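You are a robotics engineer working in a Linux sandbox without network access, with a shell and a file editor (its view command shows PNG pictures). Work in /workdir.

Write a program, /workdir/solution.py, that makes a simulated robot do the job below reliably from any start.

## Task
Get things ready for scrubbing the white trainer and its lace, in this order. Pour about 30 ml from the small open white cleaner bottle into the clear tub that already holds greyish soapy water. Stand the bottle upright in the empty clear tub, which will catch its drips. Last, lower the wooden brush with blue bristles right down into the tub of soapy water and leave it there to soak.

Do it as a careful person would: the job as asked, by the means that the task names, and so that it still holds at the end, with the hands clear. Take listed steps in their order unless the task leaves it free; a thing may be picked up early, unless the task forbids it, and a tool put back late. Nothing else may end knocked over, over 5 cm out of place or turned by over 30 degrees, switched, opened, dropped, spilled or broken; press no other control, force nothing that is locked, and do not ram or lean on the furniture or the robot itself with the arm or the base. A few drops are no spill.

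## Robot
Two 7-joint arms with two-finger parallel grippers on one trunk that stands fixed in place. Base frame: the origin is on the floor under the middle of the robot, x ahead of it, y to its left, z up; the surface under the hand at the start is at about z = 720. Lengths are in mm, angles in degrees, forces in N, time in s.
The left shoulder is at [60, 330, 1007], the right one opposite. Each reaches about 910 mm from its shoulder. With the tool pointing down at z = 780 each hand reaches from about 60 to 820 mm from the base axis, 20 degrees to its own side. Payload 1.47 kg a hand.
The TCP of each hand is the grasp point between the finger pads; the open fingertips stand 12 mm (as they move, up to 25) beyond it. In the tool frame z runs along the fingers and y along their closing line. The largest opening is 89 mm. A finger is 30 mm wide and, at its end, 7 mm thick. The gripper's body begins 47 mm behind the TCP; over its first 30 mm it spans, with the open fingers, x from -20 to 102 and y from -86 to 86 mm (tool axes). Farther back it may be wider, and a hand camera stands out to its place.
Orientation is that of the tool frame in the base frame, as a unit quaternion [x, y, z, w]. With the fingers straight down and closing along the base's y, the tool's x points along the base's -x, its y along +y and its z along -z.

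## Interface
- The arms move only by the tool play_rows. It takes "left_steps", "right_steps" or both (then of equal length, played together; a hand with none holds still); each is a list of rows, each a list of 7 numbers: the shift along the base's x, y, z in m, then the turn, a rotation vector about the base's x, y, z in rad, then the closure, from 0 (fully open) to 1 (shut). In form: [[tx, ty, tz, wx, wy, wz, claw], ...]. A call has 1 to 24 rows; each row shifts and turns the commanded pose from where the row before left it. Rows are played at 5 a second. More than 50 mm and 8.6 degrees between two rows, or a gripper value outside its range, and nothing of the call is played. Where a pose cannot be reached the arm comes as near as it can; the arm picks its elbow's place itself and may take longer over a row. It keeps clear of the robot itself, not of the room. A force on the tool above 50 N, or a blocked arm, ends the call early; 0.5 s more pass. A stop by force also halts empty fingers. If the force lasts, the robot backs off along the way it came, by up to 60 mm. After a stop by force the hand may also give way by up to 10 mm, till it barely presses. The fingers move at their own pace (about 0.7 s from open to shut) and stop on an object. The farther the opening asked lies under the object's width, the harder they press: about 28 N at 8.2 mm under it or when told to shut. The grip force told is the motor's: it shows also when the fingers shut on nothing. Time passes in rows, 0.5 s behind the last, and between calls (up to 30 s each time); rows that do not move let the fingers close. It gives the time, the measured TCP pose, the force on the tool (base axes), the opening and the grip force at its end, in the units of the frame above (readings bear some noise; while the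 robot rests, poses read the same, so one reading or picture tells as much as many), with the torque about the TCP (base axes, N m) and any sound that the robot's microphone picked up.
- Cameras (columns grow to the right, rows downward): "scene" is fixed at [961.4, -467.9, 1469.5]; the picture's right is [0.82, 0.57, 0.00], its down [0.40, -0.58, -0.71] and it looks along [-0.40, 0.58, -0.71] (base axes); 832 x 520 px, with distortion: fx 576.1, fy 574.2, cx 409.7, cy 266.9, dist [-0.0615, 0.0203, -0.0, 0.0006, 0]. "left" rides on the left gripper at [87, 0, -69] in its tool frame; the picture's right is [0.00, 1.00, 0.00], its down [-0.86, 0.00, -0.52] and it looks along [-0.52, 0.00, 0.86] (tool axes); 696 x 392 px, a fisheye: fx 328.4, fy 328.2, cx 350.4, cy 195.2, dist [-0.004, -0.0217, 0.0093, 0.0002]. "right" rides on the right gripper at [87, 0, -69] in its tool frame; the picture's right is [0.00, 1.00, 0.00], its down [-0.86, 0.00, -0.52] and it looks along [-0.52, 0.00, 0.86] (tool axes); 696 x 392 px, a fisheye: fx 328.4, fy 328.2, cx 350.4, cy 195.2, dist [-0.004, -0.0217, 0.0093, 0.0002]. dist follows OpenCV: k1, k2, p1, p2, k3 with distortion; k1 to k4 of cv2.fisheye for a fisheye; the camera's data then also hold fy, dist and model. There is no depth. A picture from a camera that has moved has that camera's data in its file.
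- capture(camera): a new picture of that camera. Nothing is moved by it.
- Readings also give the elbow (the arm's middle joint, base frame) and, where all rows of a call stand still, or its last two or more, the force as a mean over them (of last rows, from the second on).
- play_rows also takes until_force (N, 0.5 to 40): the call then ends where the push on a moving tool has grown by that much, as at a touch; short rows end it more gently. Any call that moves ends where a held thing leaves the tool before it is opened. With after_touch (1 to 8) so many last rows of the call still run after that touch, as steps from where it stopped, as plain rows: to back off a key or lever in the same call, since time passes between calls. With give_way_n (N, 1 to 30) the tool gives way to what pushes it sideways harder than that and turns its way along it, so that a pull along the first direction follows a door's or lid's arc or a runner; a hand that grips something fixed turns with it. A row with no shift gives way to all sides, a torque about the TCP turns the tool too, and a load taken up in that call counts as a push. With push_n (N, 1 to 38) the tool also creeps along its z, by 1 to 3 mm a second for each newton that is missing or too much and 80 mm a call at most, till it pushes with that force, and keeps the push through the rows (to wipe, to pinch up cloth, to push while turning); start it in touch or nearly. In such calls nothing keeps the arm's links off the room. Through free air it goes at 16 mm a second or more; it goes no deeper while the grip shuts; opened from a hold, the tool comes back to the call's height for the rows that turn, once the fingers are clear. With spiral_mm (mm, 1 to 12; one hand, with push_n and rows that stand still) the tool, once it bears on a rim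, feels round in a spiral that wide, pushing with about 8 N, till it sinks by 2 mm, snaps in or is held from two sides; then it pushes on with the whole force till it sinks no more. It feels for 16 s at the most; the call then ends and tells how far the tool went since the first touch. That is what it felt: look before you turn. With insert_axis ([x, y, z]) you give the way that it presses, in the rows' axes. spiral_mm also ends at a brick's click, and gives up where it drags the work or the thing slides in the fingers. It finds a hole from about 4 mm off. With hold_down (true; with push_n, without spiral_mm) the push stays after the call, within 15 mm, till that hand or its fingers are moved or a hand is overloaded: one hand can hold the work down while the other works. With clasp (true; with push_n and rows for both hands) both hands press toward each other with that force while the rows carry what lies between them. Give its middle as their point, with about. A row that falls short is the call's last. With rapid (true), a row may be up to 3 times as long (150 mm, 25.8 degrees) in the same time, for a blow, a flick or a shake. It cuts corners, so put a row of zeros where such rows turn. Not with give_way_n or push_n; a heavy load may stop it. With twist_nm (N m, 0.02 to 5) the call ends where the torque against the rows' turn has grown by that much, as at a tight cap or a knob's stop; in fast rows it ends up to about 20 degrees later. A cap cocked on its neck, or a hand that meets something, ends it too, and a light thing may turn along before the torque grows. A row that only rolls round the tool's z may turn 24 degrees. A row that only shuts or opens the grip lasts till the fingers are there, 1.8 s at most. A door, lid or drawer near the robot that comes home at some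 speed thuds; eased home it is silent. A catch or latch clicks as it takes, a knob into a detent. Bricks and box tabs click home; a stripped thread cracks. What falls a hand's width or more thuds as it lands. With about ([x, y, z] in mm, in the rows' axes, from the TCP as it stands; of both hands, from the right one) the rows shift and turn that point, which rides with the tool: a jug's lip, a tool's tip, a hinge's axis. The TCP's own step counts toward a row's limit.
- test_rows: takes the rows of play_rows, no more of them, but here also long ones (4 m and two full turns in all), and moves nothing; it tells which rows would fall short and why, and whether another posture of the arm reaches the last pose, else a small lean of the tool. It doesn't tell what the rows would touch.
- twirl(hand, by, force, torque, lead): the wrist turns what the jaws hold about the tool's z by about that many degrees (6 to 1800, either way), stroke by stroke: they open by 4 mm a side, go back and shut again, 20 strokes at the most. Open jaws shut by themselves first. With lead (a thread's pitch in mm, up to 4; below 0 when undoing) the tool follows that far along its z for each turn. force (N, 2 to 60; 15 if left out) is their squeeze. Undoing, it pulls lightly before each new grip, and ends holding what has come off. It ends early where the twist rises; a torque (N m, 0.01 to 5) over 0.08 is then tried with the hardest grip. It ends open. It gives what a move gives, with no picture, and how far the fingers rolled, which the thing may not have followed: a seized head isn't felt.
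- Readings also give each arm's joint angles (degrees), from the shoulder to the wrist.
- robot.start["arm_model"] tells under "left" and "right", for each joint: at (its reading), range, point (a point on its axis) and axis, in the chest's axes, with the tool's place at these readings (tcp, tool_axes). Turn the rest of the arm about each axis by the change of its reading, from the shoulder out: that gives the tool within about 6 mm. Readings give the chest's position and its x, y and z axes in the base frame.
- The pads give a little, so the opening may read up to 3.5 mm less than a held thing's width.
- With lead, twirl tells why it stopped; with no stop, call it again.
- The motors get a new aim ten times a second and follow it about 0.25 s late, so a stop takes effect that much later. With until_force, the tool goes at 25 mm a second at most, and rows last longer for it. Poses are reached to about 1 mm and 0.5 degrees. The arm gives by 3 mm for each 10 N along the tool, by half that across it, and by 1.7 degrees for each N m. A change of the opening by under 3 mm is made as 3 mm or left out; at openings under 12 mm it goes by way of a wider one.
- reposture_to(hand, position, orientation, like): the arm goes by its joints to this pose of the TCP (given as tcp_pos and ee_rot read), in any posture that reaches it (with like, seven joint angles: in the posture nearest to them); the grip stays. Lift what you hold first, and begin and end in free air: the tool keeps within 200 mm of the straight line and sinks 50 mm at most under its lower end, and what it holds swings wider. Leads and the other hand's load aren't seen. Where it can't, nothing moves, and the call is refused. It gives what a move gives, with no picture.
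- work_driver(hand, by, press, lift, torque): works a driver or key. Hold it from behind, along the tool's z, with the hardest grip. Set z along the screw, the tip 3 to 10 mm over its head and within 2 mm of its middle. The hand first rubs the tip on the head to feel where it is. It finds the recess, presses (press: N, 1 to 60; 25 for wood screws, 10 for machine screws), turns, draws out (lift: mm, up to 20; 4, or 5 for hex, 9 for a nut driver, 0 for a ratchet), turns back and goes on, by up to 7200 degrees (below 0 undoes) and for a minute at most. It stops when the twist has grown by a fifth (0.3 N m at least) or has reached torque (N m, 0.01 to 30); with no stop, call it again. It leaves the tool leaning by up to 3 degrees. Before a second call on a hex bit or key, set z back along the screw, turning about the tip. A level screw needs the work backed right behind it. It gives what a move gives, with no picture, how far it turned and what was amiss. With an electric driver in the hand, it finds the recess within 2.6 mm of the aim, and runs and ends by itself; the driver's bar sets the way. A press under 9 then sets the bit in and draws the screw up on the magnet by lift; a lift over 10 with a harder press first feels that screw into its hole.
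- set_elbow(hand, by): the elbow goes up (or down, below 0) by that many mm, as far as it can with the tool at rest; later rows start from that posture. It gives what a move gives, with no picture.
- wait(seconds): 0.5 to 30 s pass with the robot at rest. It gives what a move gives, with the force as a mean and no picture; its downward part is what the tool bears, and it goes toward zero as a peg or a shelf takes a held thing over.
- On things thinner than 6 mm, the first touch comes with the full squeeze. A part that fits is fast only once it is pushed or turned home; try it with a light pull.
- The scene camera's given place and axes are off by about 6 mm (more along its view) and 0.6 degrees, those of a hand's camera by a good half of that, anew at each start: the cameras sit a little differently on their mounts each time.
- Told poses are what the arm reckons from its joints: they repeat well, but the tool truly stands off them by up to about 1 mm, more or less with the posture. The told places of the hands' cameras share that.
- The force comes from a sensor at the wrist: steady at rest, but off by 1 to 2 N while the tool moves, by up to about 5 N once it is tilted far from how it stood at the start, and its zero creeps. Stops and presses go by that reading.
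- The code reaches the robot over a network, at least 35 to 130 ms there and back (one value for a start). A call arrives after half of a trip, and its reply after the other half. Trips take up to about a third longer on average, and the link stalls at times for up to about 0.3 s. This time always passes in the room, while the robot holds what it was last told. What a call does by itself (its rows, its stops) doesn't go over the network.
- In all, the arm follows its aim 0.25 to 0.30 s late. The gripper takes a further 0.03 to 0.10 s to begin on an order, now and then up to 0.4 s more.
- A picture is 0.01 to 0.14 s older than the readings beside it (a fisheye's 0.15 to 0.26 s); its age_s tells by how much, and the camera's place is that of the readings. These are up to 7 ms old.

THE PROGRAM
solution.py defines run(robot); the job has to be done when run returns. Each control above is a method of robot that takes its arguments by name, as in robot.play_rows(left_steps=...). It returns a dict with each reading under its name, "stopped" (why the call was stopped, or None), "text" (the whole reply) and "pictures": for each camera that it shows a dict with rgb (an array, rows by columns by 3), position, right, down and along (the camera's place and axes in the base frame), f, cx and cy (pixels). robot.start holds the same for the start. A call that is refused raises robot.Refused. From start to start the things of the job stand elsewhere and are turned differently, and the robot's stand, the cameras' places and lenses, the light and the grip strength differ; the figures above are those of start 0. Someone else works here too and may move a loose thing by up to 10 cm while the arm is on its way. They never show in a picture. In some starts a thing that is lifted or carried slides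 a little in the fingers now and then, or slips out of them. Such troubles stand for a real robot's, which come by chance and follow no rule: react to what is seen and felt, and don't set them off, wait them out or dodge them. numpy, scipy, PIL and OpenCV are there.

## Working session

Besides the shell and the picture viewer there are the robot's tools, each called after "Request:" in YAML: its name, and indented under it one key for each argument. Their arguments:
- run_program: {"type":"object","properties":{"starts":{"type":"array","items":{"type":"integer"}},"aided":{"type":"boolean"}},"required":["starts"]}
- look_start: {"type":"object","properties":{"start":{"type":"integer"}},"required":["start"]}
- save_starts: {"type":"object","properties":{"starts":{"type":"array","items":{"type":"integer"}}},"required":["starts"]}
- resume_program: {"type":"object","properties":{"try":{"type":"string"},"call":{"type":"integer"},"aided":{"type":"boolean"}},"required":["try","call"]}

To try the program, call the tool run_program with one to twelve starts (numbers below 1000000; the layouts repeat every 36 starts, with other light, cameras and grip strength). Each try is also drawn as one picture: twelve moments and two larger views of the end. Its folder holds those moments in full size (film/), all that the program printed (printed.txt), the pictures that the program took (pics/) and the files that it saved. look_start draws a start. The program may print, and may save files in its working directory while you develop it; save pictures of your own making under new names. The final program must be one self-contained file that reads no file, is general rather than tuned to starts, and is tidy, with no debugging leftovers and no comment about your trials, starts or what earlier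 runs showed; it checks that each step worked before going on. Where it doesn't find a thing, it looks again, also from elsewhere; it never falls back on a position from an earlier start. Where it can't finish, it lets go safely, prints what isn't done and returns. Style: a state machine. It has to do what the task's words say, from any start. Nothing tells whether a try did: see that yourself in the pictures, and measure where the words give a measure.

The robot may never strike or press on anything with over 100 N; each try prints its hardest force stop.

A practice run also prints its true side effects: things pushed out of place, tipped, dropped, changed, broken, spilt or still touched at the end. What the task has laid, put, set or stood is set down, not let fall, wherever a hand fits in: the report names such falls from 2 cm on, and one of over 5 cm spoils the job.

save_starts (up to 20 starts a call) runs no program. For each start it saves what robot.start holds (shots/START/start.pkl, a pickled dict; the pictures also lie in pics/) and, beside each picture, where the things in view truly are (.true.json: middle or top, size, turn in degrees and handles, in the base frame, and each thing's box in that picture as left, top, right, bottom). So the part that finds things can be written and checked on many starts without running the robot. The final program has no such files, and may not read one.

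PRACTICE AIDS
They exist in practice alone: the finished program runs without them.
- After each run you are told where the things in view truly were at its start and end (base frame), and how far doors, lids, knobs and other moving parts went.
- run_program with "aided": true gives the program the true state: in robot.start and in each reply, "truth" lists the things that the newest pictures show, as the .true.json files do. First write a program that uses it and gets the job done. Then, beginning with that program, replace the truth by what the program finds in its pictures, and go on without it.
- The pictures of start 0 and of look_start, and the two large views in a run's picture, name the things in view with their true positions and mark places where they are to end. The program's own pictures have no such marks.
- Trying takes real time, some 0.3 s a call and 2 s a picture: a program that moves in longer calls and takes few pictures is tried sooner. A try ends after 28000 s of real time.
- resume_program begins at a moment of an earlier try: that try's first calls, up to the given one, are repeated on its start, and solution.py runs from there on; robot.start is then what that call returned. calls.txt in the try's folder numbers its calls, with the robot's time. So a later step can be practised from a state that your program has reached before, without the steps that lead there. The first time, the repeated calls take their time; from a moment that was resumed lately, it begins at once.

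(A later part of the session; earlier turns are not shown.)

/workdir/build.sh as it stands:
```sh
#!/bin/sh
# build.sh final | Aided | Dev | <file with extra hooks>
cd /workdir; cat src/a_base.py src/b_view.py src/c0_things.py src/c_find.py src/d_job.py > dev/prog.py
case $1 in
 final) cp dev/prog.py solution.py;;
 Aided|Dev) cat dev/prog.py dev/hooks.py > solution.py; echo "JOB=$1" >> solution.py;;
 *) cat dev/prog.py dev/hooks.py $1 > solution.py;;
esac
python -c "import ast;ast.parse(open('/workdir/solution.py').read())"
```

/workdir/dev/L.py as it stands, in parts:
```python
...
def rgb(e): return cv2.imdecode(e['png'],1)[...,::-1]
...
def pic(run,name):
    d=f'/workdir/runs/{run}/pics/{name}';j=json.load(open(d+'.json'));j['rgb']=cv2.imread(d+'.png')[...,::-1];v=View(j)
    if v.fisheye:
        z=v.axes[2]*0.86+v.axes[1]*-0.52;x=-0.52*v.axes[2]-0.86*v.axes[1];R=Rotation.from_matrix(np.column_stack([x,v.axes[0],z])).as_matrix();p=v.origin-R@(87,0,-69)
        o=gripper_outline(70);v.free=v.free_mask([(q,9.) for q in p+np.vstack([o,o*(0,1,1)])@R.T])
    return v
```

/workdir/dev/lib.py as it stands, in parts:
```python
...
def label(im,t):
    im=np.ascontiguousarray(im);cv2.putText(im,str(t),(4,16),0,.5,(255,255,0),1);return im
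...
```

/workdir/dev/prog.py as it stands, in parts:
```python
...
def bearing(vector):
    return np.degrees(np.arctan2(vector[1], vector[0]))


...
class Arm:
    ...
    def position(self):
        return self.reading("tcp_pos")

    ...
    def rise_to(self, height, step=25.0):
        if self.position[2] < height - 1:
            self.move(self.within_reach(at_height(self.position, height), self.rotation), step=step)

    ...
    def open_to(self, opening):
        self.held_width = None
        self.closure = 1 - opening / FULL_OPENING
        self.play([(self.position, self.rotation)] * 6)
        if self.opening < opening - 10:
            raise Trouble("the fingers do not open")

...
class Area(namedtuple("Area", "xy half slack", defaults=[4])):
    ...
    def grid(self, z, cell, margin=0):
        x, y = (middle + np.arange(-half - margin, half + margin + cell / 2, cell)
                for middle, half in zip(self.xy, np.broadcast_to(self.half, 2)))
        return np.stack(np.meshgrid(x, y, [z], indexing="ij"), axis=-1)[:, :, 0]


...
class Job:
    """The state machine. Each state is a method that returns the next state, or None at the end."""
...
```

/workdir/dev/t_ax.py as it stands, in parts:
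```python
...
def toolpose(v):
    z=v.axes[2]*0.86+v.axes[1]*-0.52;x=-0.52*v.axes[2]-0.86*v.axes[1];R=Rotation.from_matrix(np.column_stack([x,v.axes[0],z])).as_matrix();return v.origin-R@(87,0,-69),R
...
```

Request:
run_program:
  starts: [1127,1128,1129,1130,1131,1132,1133,1134,1135,1136,1137,1138]

```text
start 1127: the program ran to its end; ended at 189 s after 106 calls; force stops 0; side effects: none; picture: runs/051_start1127/film.png
truly, at the start (base frame, mm): white cleaner bottle middle [889.0, 84.0, 777.0], turned -9.0 degrees; right plastic tub middle [607.0, 13.0, 751.0], turned -87.0 degrees; left plastic tub middle [650.0, -160.0, 751.0], turned -90.0 degrees; blue scrubbing brush middle [742.0, 131.0, 737.0], turned 75.0 degrees; purple toothbrush middle [574.0, 161.0, 728.0], turned 40.0 degrees; black suede brush middle [630.0, 259.0, 730.0], turned -20.0 degrees; white shoelace middle [555.0, 429.0, 735.0]; red cloth middle [739.0, 354.0, 733.0], its own corners [[571.0, 359.0, 743.0], [752.0, 344.0, 725.0], [831.0, 437.0, 723.0], [788.0, 363.0, 773.0]], 45% lying open; unlaced white trainer middle [680.0, 486.0, 773.0], turned -138.0 degrees
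truly, at the end (base frame, mm): white cleaner bottle middle [650.0, -154.0, 781.0], turned -33.0 degrees; right plastic tub middle [607.0, 13.0, 751.0], turned -87.0 degrees; left plastic tub middle [650.0, -160.0, 751.0], turned -90.0 degrees; blue scrubbing brush middle [605.0, 14.0, 741.0], turned 3.0 degrees; white shoelace middle [555.0, 429.0, 735.0]; unlaced white trainer middle [680.0, 486.0, 773.0], turned -138.0 degrees; black suede brush middle [630.0, 259.0, 730.0], turned -20.0 degrees; sponge middle [730.0, -330.0, 736.0]; purple toothbrush middle [574.0, 161.0, 728.0], turned 40.0 degrees; red cloth middle [739.0, 354.0, 733.0], its own corners [[571.0, 359.0, 743.0], [752.0, 344.0, 725.0], [831.0, 437.0, 723.0], [788.0, 363.0, 773.0]], 45% lying open
truly, parts that move: spray bottle trigger turns from 0 (shut) to 20 (open) degrees: -0 at the start, -0 to -0 on the way, -0 at the end
Done: about 30 ml poured, the bottle stands in the empty tub, the brush soaks.

start 1128: the program ran to its end; ended at 274 s after 149 calls; force stops 0; side effects: none; picture: runs/051_start1128/film.png
truly, at the start (base frame, mm): white cleaner bottle middle [904.0, 66.0, 777.0], turned -5.0 degrees; right plastic tub middle [613.0, -12.0, 751.0], turned -76.0 degrees; left plastic tub middle [659.0, -190.0, 751.0], turned -104.0 degrees; blue scrubbing brush middle [808.0, 166.0, 737.0], turned 113.0 degrees; purple toothbrush middle [574.0, 161.0, 728.0], turned 40.0 degrees; black suede brush middle [630.0, 259.0, 730.0], turned -20.0 degrees; white shoelace middle [555.0, 429.0, 735.0]
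truly, at the end (base frame, mm): white cleaner bottle middle [655.0, -186.0, 781.0], turned -39.0 degrees; right plastic tub middle [613.0, -12.0, 751.0], turned -76.0 degrees; left plastic tub middle [659.0, -190.0, 751.0], turned -104.0 degrees; blue scrubbing brush middle [619.0, -9.0, 741.0], turned -167.0 degrees; white shoelace middle [555.0, 429.0, 735.0]; unlaced white trainer middle [680.0, 486.0, 773.0], turned -138.0 degrees; black suede brush middle [630.0, 259.0, 730.0], turned -20.0 degrees; sponge middle [730.0, -330.0, 736.0]; purple toothbrush middle [574.0, 161.0, 728.0], turned 40.0 degrees; red cloth middle [739.0, 354.0, 733.0], its own corners [[571.0, 359.0, 743.0], [752.0, 344.0, 725.0], [831.0, 437.0, 723.0], [788.0, 363.0, 773.0]], 45% lying open
truly, parts that move: spray bottle trigger turns from 0 (shut) to 20 (open) degrees: -0 at the start, -0 to -0 on the way, -0 at the end
take_bottle: the bottle has slid too far down
Done: about 30 ml poured, the bottle stands in the empty tub, the brush soaks.

start 1129: the program ran to its end; ended at 409 s after 225 calls; force stops 0; side effects: none; picture: runs/051_start1129/film.png
truly, at the start (base frame, mm): white cleaner bottle middle [850.0, -29.0, 777.0], turned 179.0 degrees; right plastic tub middle [580.0, 10.0, 751.0], turned 0.0 degrees; left plastic tub middle [618.0, -171.0, 751.0], turned -88.0 degrees; blue scrubbing brush middle [832.0, 134.0, 737.0], turned -150.0 degrees; purple toothbrush middle [574.0, 161.0, 728.0], turned 40.0 degrees
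truly, at the end (base frame, mm): white cleaner bottle middle [620.0, -169.0, 781.0], turned 169.0 degrees; right plastic tub middle [580.0, 10.0, 751.0], turned -1.0 degrees; left plastic tub middle [618.0, -171.0, 751.0], turned -88.0 degrees; blue scrubbing brush middle [584.0, 2.0, 741.0], turned 91.0 degrees; white shoelace middle [555.0, 429.0, 735.0]; unlaced white trainer middle [680.0, 486.0, 773.0], turned -138.0 degrees; black suede brush middle [630.0, 259.0, 730.0], turned -20.0 degrees; sponge middle [730.0, -330.0, 736.0]; purple toothbrush middle [574.0, 161.0, 728.0], turned 40.0 degrees; red cloth middle [739.0, 354.0, 733.0], its own corners [[571.0, 359.0, 743.0], [752.0, 344.0, 725.0], [831.0, 437.0, 723.0], [788.0, 363.0, 773.0]], 45% lying open
truly, parts that move: spray bottle trigger turns from 0 (shut) to 20 (open) degrees: -0 at the start, -0 to -0 on the way, -0 at the end
soak_brush: the held thing has slipped
take_brush: the held thing has slipped
soak_brush: the held thing has slipped
Done: about 30 ml poured, the bottle stands in the empty tub, the brush soaks.

start 1130: the program ran to its end; ended at 334 s after 181 calls; force stops 0; side effects: none; picture: runs/051_start1130/film.png
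truly, at the start (base frame, mm): white cleaner bottle middle [870.0, 183.0, 777.0], turned -116.0 degrees; right plastic tub middle [580.0, 60.0, 751.0], turned 0.0 degrees; left plastic tub middle [650.0, -110.0, 751.0], turned -90.0 degrees; blue scrubbing brush middle [747.0, 144.0, 737.0], turned 81.0 degrees; purple toothbrush middle [574.0, 211.0, 728.0], turned 40.0 degrees
truly, at the end (base frame, mm): white cleaner bottle middle [652.0, -109.0, 781.0], turned -144.0 degrees; right plastic tub middle [580.0, 60.0, 751.0], turned 0.0 degrees; left plastic tub middle [650.0, -110.0, 751.0], turned -90.0 degrees; blue scrubbing brush middle [577.0, 61.0, 746.0], turned -91.0 degrees; white shoelace middle [555.0, 479.0, 735.0]; black suede brush middle [630.0, 309.0, 730.0], turned -20.0 degrees; purple toothbrush middle [574.0, 211.0, 728.0], turned 40.0 degrees; unlaced white trainer middle [680.0, 536.0, 773.0], turned -138.0 degrees; red cloth middle [739.0, 404.0, 733.0], its own corners [[571.0, 409.0, 743.0], [752.0, 394.0, 725.0], [831.0, 487.0, 723.0], [788.0, 413.0, 773.0]], 45% lying open; sponge middle [730.0, -280.0, 736.0]
truly, parts that move: spray bottle trigger turns from 0 (shut) to 20 (open) degrees: -0 at the start, -0 to -0 on the way, -0 at the end
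take_brush: the hand met something beside the brush
soak_brush: the held thing has slipped
Done: about 30 ml poured, the bottle stands in the empty tub, the brush soaks.

start 1131: the program ran to its end; ended at 513 s after 270 calls; force stops 0; side effects: none; picture: runs/051_start1131/film.png
truly, at the start (base frame, mm): white cleaner bottle middle [924.0, 141.0, 777.0], turned -74.0 degrees; right plastic tub middle [625.0, 114.0, 751.0], turned 77.0 degrees; left plastic tub middle [650.0, -60.0, 751.0], turned -90.0 degrees; blue scrubbing brush middle [824.0, 250.0, 737.0], turned -89.0 degrees; purple toothbrush middle [574.0, 261.0, 728.0], turned 40.0 degrees; black suede brush middle [630.0, 359.0, 730.0], turned -20.0 degrees
truly, at the end (base frame, mm): white cleaner bottle middle [652.0, -63.0, 781.0], turned -106.0 degrees; right plastic tub middle [625.0, 114.0, 751.0], turned 77.0 degrees; left plastic tub middle [650.0, -60.0, 751.0], turned -90.0 degrees; blue scrubbing brush middle [622.0, 112.0, 741.0], turned -12.0 degrees; white shoelace middle [555.0, 529.0, 735.0]; purple toothbrush middle [574.0, 261.0, 728.0], turned 40.0 degrees; black suede brush middle [630.0, 359.0, 730.0], turned -20.0 degrees; red cloth middle [740.0, 454.0, 733.0], its own corners [[571.0, 459.0, 743.0], [752.0, 444.0, 725.0], [831.0, 537.0, 723.0], [788.0, 463.0, 773.0]], 45% lying open; unlaced white trainer middle [680.0, 586.0, 773.0], turned -138.0 degrees; sponge middle [730.0, -230.0, 736.0]
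truly, parts that move: spray bottle trigger turns from 0 (shut) to 20 (open) degrees: -0 at the start, -0 to -0 on the way, -0 at the end; small spray bottle trigger turns from 0 (shut) to 20 (open) degrees: -0 at the start, -0 to -0 on the way, -0 at the end
take_bottle: the held thing has slipped
take_bottle: the bottle has slid too far down
take_bottle: the bottle has slid too far down
take_bottle: the bottle has slid too far down
Done: about 31 ml poured, the bottle stands in the empty tub, the brush soaks.

start 1132: the program ran to its end; ended at 219 s after 130 calls; force stops 0; side effects: spilled 4 ml or g; something was spilt; picture: runs/051_start1132/film.png
truly, at the start (base frame, mm): white cleaner bottle middle [759.0, -49.0, 777.0], turned 45.0 degrees; right plastic tub middle [594.0, 15.0, 751.0], turned 95.0 degrees; left plastic tub middle [700.0, -160.0, 751.0], turned -90.0 degrees; blue scrubbing brush middle [866.0, 137.0, 737.0], turned 106.0 degrees; purple toothbrush middle [624.0, 161.0, 728.0], turned 40.0 degrees; black suede brush middle [680.0, 259.0, 730.0], turned -20.0 degrees; white shoelace middle [605.0, 429.0, 735.0]
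truly, at the end (base frame, mm): white cleaner bottle middle [701.0, -162.0, 781.0], turned 52.0 degrees; right plastic tub middle [606.0, 15.0, 751.0], turned 94.0 degrees; left plastic tub middle [700.0, -160.0, 751.0], turned -90.0 degrees; blue scrubbing brush middle [606.0, 9.0, 741.0], turned -167.0 degrees; white shoelace middle [605.0, 429.0, 735.0]; unlaced white trainer middle [730.0, 486.0, 773.0], turned -138.0 degrees; black suede brush middle [680.0, 259.0, 730.0], turned -20.0 degrees; purple toothbrush middle [624.0, 161.0, 728.0], turned 40.0 degrees; sponge middle [780.0, -330.0, 736.0]; red cloth middle [789.0, 354.0, 733.0], its own corners [[621.0, 359.0, 743.0], [802.0, 344.0, 725.0], [881.0, 437.0, 723.0], [838.0, 363.0, 773.0]], 45% lying open
truly, parts that move: spray bottle trigger turns from 0 (shut) to 20 (open) degrees: -0 at the start, -0 to -0 on the way, -0 at the end
Done: about 30 ml poured, the bottle stands in the empty tub, the brush soaks.

start 1133: the program ran to its end; ended at 182 s after 107 calls; force stops 0; side effects: none; picture: runs/051_start1133/film.png
truly, at the start (base frame, mm): white cleaner bottle middle [776.0, -107.0, 777.0], turned 130.0 degrees; right plastic tub middle [580.0, 10.0, 751.0], turned 0.0 degrees; left plastic tub middle [650.0, -160.0, 751.0], turned -90.0 degrees; blue scrubbing brush middle [699.0, 166.0, 737.0], turned -97.0 degrees
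truly, at the end (base frame, mm): white cleaner bottle middle [655.0, -161.0, 781.0], turned 126.0 degrees; right plastic tub middle [580.0, 10.0, 751.0], turned 0.0 degrees; left plastic tub middle [650.0, -160.0, 751.0], turned -90.0 degrees; blue scrubbing brush middle [582.0, 15.0, 741.0], turned -91.0 degrees; white shoelace middle [555.0, 429.0, 735.0]; unlaced white trainer middle [680.0, 486.0, 773.0], turned -138.0 degrees; black suede brush middle [630.0, 259.0, 730.0], turned -20.0 degrees; sponge middle [730.0, -330.0, 736.0]; purple toothbrush middle [574.0, 161.0, 728.0], turned 40.0 degrees; red cloth middle [739.0, 354.0, 733.0], its own corners [[571.0, 359.0, 743.0], [752.0, 344.0, 725.0], [831.0, 437.0, 723.0], [788.0, 363.0, 773.0]], 45% lying open
truly, parts that move: spray bottle trigger turns from 0 (shut) to 20 (open) degrees: -0 at the start, -0 to -0 on the way, -0 at the end
Done: about 32 ml poured, the bottle stands in the empty tub, the brush soaks.

start 1134: the program ran to its end; ended at 190 s after 107 calls; force stops 0; side effects: none; picture: runs/051_start1134/film.png
truly, at the start (base frame, mm): white cleaner bottle middle [917.0, 123.0, 777.0], turned 135.0 degrees; right plastic tub middle [580.0, 10.0, 751.0], turned 0.0 degrees; left plastic tub middle [630.0, -178.0, 751.0], turned -80.0 degrees; blue scrubbing brush middle [744.0, 107.0, 737.0], turned -158.0 degrees; purple toothbrush middle [574.0, 161.0, 728.0], turned 40.0 degrees; white shoelace middle [555.0, 429.0, 735.0]; black suede brush middle [630.0, 259.0, 730.0], turned -20.0 degrees; red cloth middle [739.0, 354.0, 733.0], its own corners [[571.0, 359.0, 743.0], [752.0, 344.0, 725.0], [831.0, 437.0, 723.0], [788.0, 363.0, 773.0]], 45%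 lying open
truly, at the end (base frame, mm): white cleaner bottle middle [628.0, -176.0, 781.0], turned 106.0 degrees; right plastic tub middle [580.0, 10.0, 751.0], turned 0.0 degrees; left plastic tub middle [630.0, -178.0, 751.0], turned -80.0 degrees; blue scrubbing brush middle [582.0, 11.0, 741.0], turned 90.0 degrees; white shoelace middle [555.0, 429.0, 735.0]; unlaced white trainer middle [680.0, 486.0, 773.0], turned -138.0 degrees; black suede brush middle [630.0, 259.0, 730.0], turned -20.0 degrees; sponge middle [730.0, -330.0, 736.0]; purple toothbrush middle [574.0, 161.0, 728.0], turned 40.0 degrees; red cloth middle [739.0, 354.0, 733.0], its own corners [[571.0, 359.0, 743.0], [752.0, 344.0, 725.0], [831.0, 437.0, 723.0], [788.0, 363.0, 773.0]], 45% lying open
truly, parts that move: spray bottle trigger turns from 0 (shut) to 20 (open) degrees: -0 at the start, -0 to -0 on the way, -0 at the end
Done: about 30 ml poured, the bottle stands in the empty tub, the brush soaks.

start 1135: the program ran to its end; ended at 259 s after 149 calls; force stops 0; side effects: none; picture: runs/051_start1135/film.png
truly, at the start (base frame, mm): white cleaner bottle middle [903.0, 88.0, 777.0], turned 53.0 degrees; right plastic tub middle [580.0, 10.0, 751.0], turned 0.0 degrees; left plastic tub middle [650.0, -160.0, 751.0], turned -90.0 degrees; blue scrubbing brush middle [787.0, 185.0, 737.0], turned -40.0 degrees; purple toothbrush middle [574.0, 161.0, 728.0], turned 40.0 degrees; white shoelace middle [555.0, 429.0, 735.0]; black suede brush middle [630.0, 259.0, 730.0], turned -20.0 degrees; red cloth middle [739.0, 354.0, 733.0], its own corners [[571.0, 359.0, 743.0], [752.0, 344.0, 725.0], [831.0, 437.0, 723.0], [788.0, 363.0, 773.0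]], 45% lying open; unlaced white trainer middle [680.0, 486.0, 773.0], turned -138.0 degrees
truly, at the end (base frame, mm): white cleaner bottle middle [652.0, -157.0, 781.0], turned 33.0 degrees; right plastic tub middle [583.0, 9.0, 751.0], turned 0.0 degrees; left plastic tub middle [650.0, -160.0, 751.0], turned -90.0 degrees; blue scrubbing brush middle [593.0, 19.0, 741.0], turned -83.0 degrees; white shoelace middle [555.0, 429.0, 735.0]; unlaced white trainer middle [680.0, 486.0, 773.0], turned -138.0 degrees; black suede brush middle [630.0, 259.0, 730.0], turned -20.0 degrees; sponge middle [730.0, -330.0, 736.0]; purple toothbrush middle [574.0, 161.0, 728.0], turned 40.0 degrees; red cloth middle [739.0, 354.0, 733.0], its own corners [[571.0, 359.0, 743.0], [752.0, 344.0, 725.0], [831.0, 437.0, 723.0], [788.0, 363.0, 773.0]], 45% lying open
truly, parts that move: spray bottle trigger turns from 0 (shut) to 20 (open) degrees: -0 at the start, -0 to -0 on the way, -0 at the end
take_brush: the held thing has slipped
Done: about 30 ml poured, the bottle stands in the empty tub, the brush soaks.

start 1136: the program ran to its end; ended at 252 s after 139 calls; force stops 0; side effects: none; picture: runs/051_start1136/film.png
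truly, at the start (base frame, mm): white cleaner bottle middle [805.0, -235.0, 777.0], turned -66.0 degrees; right plastic tub middle [582.0, -54.0, 751.0], turned 75.0 degrees; left plastic tub middle [650.0, -210.0, 751.0], turned -90.0 degrees; blue scrubbing brush middle [772.0, 51.0, 737.0], turned -8.0 degrees; purple toothbrush middle [574.0, 111.0, 728.0], turned 40.0 degrees; black suede brush middle [630.0, 209.0, 730.0], turned -20.0 degrees
truly, at the end (base frame, mm): white cleaner bottle middle [651.0, -209.0, 781.0], turned -61.0 degrees; right plastic tub middle [582.0, -54.0, 751.0], turned 75.0 degrees; left plastic tub middle [650.0, -210.0, 751.0], turned -90.0 degrees; blue scrubbing brush middle [582.0, -53.0, 741.0], turned -15.0 degrees; white shoelace middle [555.0, 379.0, 735.0]; unlaced white trainer middle [680.0, 436.0, 773.0], turned -138.0 degrees; sponge middle [730.0, -380.0, 736.0]; black suede brush middle [630.0, 209.0, 730.0], turned -20.0 degrees; red cloth middle [739.0, 304.0, 733.0], its own corners [[571.0, 309.0, 743.0], [752.0, 294.0, 725.0], [830.0, 387.0, 723.0], [788.0, 313.0, 773.0]], 45% lying open; purple toothbrush middle [574.0, 111.0, 728.0], turned 40.0 degrees; lace loop middle [590.0, 767.0, 813.0]
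truly, parts that move: spray bottle trigger turns from 0 (shut) to 20 (open) degrees: -0 at the start, -0 to -0 on the way, -0 at the end; small spray bottle trigger turns from 0 (shut) to 20 (open) degrees: -0 at the start, -0 to -0 on the way, -0 at the end
take_brush: the hand met something beside the brush
Done: about 31 ml poured, the bottle stands in the empty tub, the brush soaks.

start 1137: the program ran to its end; ended at 188 s after 107 calls; force stops 0; side effects: none; picture: runs/051_start1137/film.png
truly, at the start (base frame, mm): white cleaner bottle middle [758.0, -9.0, 777.0], turned -81.0 degrees; right plastic tub middle [617.0, 0.0, 751.0], turned 1.0 degrees; left plastic tub middle [650.0, -160.0, 751.0], turned -90.0 degrees; blue scrubbing brush middle [771.0, 91.0, 737.0], turned -170.0 degrees; purple toothbrush middle [574.0, 161.0, 728.0], turned 40.0 degrees
truly, at the end (base frame, mm): white cleaner bottle middle [655.0, -158.0, 781.0], turned -90.0 degrees; right plastic tub middle [617.0, 0.0, 751.0], turned 2.0 degrees; left plastic tub middle [650.0, -160.0, 751.0], turned -90.0 degrees; blue scrubbing brush middle [617.0, 3.0, 741.0], turned 91.0 degrees; white shoelace middle [555.0, 429.0, 735.0]; unlaced white trainer middle [680.0, 486.0, 773.0], turned -138.0 degrees; black suede brush middle [630.0, 259.0, 730.0], turned -20.0 degrees; sponge middle [730.0, -330.0, 736.0]; purple toothbrush middle [574.0, 161.0, 728.0], turned 40.0 degrees; red cloth middle [739.0, 354.0, 733.0], its own corners [[571.0, 359.0, 743.0], [752.0, 344.0, 725.0], [831.0, 437.0, 723.0], [788.0, 363.0, 773.0]], 45% lying open
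truly, parts that move: spray bottle trigger turns from 0 (shut) to 20 (open) degrees: -0 at the start, -0 to -0 on the way, -0 at the end
Done: about 31 ml poured, the bottle stands in the empty tub, the brush soaks.

start 1138: the program ran to its end; ended at 279 s after 162 calls; force stops 0; side effects: none; picture: runs/051_start1138/film.png
truly, at the start (base frame, mm): white cleaner bottle middle [807.0, -87.0, 777.0], turned -172.0 degrees; right plastic tub middle [630.0, 10.0, 751.0], turned 0.0 degrees; left plastic tub middle [662.0, -169.0, 751.0], turned 87.0 degrees; blue scrubbing brush middle [839.0, 153.0, 737.0], turned 111.0 degrees; purple toothbrush middle [624.0, 161.0, 728.0], turned 40.0 degrees; black suede brush middle [680.0, 259.0, 730.0], turned -20.0 degrees
truly, at the end (base frame, mm): white cleaner bottle middle [664.0, -168.0, 781.0], turned -174.0 degrees; right plastic tub middle [630.0, 10.0, 751.0], turned 0.0 degrees; left plastic tub middle [662.0, -169.0, 751.0], turned 87.0 degrees; blue scrubbing brush middle [632.0, 13.0, 741.0], turned 89.0 degrees; white shoelace middle [605.0, 429.0, 735.0]; unlaced white trainer middle [730.0, 486.0, 773.0], turned -138.0 degrees; black suede brush middle [680.0, 259.0, 730.0], turned -20.0 degrees; purple toothbrush middle [624.0, 161.0, 728.0], turned 40.0 degrees; sponge middle [780.0, -330.0, 736.0]; red cloth middle [789.0, 354.0, 733.0], its own corners [[621.0, 359.0, 743.0], [802.0, 344.0, 725.0], [881.0, 437.0, 723.0], [838.0, 363.0, 773.0]], 45% lying open
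truly, parts that move: spray bottle trigger turns from 0 (shut) to 20 (open) degrees: -0 at the start, -0 to -0 on the way, -0 at the end
take_brush: the hand met something beside the brush
Done: about 30 ml poured, the bottle stands in the empty tub, the brush soaks.
```

```bash
cd /workdir; sed -n '70,135p' runs/051_start1132/calls.txt | awk '{printf "%s:%s:%s ", $1,$2,substr($4,1,2)}'; cd dev; python - <<'E'
from t_ax import *
ims=[]
for run,k in (('051_start1132',8),('051_start1130',4)):
  fs=[os.path.basename(f)[:-4] for f in sorted(glob.glob(f'/workdir/runs/{run}/pics/*.png')) if 'scene' not in f]
  for n in fs[-k:]:
    v=pic(run,n);p,R=toolpose(v);print(n,np.round(p),'yaw',round(bearing(R[:,1])+90),'pitch',round(np.degrees(np.arcsin(-R[2,2]))))
    ims.append(label(cv2.resize(v.rgb[:, 100:600].astype(np.uint8),None,fx=.68,fy=.68),run[-4:]+' '+n))
grid(ims,4,'a')
E
```

```text
70:129.7:re 71:132.0:re 72:133.1:wa 73:133.2:ca 74:133.3:ca 75:135.7:pl 76:137.9:pl 77:139.0:wa 78:139.1:ca 79:139.3:ca 80:141.7:pl 81:143.1:pl 82:146.1:pl 83:147.2:wa 84:147.3:ca 85:147.4:ca 86:149.9:pl 87:151.9:pl 88:153.7:pl 89:156.2:pl 90:158.4:pl 91:160.5:pl 92:163.8:pl 93:165.2:pl 94:166.5:re 95:167.6:wa 96:167.6:ca 97:167.8:ca 98:169.9:pl 99:171.8:pl 100:172.9:wa 101:173.0:ca 102:173.2:ca 103:175.3:pl 104:176.7:pl 105:179.8:pl 106:180.9:wa 107:181.0:ca 108:181.2:ca 109:183.7:pl 110:185.5:pl 111:187.1:pl 112:189.5:pl 113:190.6:wa 114:190.6:ca 115:190.8:ca 116:193.6:pl 117:194.7:wa 118:194.8:ca 119:194.9:ca 120:200.9:pl 121:203.4:pl 122:205.4:pl 123:208.7:pl 124:209.8:wa 125:209.8:ca 126:210.0:ca 127:213.5:wa 128:215.6:pl 129:217.0:pl 130:219.1:re 091_left [858. 142. 839.] yaw -56 pitch 48
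098_left [856. 142. 754.] yaw -53 pitch 51
112_left [744. 164. 959.] yaw -13 pitch 45
117_left [809. 143. 838.] yaw -13 pitch 75
123_left [810. 143. 753.] yaw -15 pitch 75
130_left [591.  11. 904.] yaw 6 pitch 75
134_left [592.  11. 839.] yaw 6 pitch 75
142_left [591.  11. 884.] yaw 6 pitch 75
177_left [840. 131. 758.] yaw 27 pitch 66
184_left [578.  69. 911.] yaw 269 pitch 69
188_left [577.  70. 846.] yaw 269 pitch 69
195_left [577.  70. 884.] yaw 269 pitch 69
```

View /workdir/view/a.png

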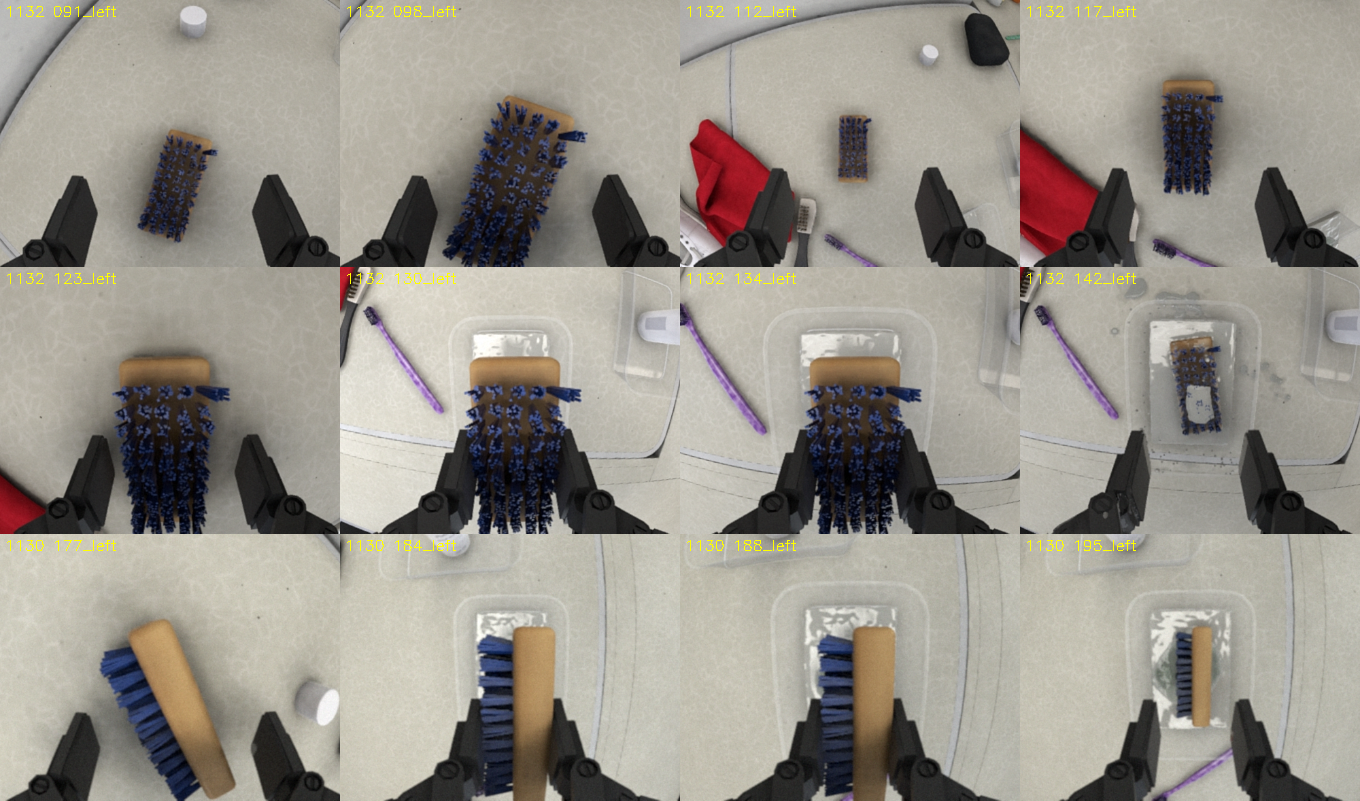

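```bash
cd /workdir && cat > dev/x13.py <<'E'
def run(robot):
    j=Job(robot);a=j.arms[0];a.closure=1
    def rep(t):
        r=j.link.readings;print(t,np.round(a.position,1),a.opening,r['left_contact_force'],r['left_ft_torque'],r['stopped']);robot.capture(camera='scene');robot.capture(camera='left')
    rep('down');a.open_to(a.opening+8);rep('open')
    for i in range(6):
        a.rise_to(a.position[2]+(10 if i<3 else 20),step=10);rep('up')
E
./build.sh dev/x13.py
```

```text
(no output)
```

Request:
resume_program:
  try: "051_start1132"
  call: 121

```text
start 1132: the program ran to its end; ended at 213 s after 23 calls; force stops 0; side effects: none; picture: runs/052_start1132/film.png
truly, at the start (base frame, mm): white cleaner bottle middle [759.0, -49.0, 777.0], turned 45.0 degrees; right plastic tub middle [594.0, 15.0, 751.0], turned 95.0 degrees; left plastic tub middle [700.0, -160.0, 751.0], turned -90.0 degrees; blue scrubbing brush middle [866.0, 137.0, 737.0], turned 106.0 degrees; purple toothbrush middle [624.0, 161.0, 728.0], turned 40.0 degrees; black suede brush middle [680.0, 259.0, 730.0], turned -20.0 degrees; white shoelace middle [605.0, 429.0, 735.0]
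truly, at the end (base frame, mm): white cleaner bottle middle [701.0, -162.0, 781.0], turned 52.0 degrees; right plastic tub middle [594.0, 15.0, 751.0], turned 95.0 degrees; left plastic tub middle [700.0, -160.0, 751.0], turned -90.0 degrees; blue scrubbing brush middle [583.0, 14.0, 741.0], turned -177.0 degrees; purple toothbrush middle [624.0, 161.0, 728.0], turned 40.0 degrees; black suede brush middle [680.0, 259.0, 730.0], turned -20.0 degrees; white bottle cap middle [950.0, -30.0, 734.0], turned -90.0 degrees; sponge middle [780.0, -330.0, 736.0]; red cloth middle [789.0, 354.0, 733.0], its own corners [[621.0, 359.0, 743.0], [802.0, 344.0, 725.0], [881.0, 437.0, 723.0], [838.0, 363.0, 773.0]], 45% lying open; white shoelace middle [605.0, 429.0, 735.0]; black polishing block middle [973.0, -177.0, 742.0], turned -94.0 degrees
truly, parts that move: spray bottle trigger turns from 0 (shut) to 20 (open) degrees: -0 at the start, -0 to -0 on the way, -0 at the end
down [592.9  11.5 759.4] 44.0 [-0.1, 0.5, -0.1] [-0.06, -0.01, -0.03] stopped in row 9 (left hand): the force on the tool changed by as much as was asked; the commanded pose now lies on the row's line, as far along as the tool got
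open [592.7  11.5 759.4] 51.6 [-0.1, 0.6, -0.2] [-0.08, -0.02, -0.03] None
up [592.3  11.6 769.1] 51.6 [0.1, 0.8, -0.8] [-0.11, -0.02, -0.04] None
up [592.1  11.  778.4] 51.6 [0.0, 0.4, -0.5] [-0.05, -0.01, -0.04] None
up [592.   11.8 788.7] 51.6 [-0.4, 0.4, -0.9] [-0.05, -0.09, -0.04] None
up [592.5  11.7 808.3] 51.6 [-0.2, 0.4, -0.6] [-0.03, -0.05, -0.03] None
up [592.   11.4 828.9] 51.6 [0.1, 0.4, -0.6] [-0.05, -0.01, -0.02] None
up [591.9  11.5 849.5] 51.6 [0.1, 0.6, -0.8] [-0.08, -0.02, -0.04] None
```

```bash
cd /workdir && cat build.sh && ls && ls -d tries/* 2>/dev/null | tail -20
```

```text
#!/bin/sh
# build.sh final | Aided | Dev | <file with extra hooks>
cd /workdir; cat src/a_base.py src/b_view.py src/c0_things.py src/c_find.py src/d_job.py > dev/prog.py
case $1 in
 final) cp dev/prog.py solution.py;;
 Aided|Dev) cat dev/prog.py dev/hooks.py > solution.py; echo "JOB=$1" >> solution.py;;
 *) cat dev/prog.py dev/hooks.py $1 > solution.py;;
esac
python -c "import ast;ast.parse(open('/workdir/solution.py').read())"
build.sh
dev
pics
runs
shots
solution.py
src
start0
view
```

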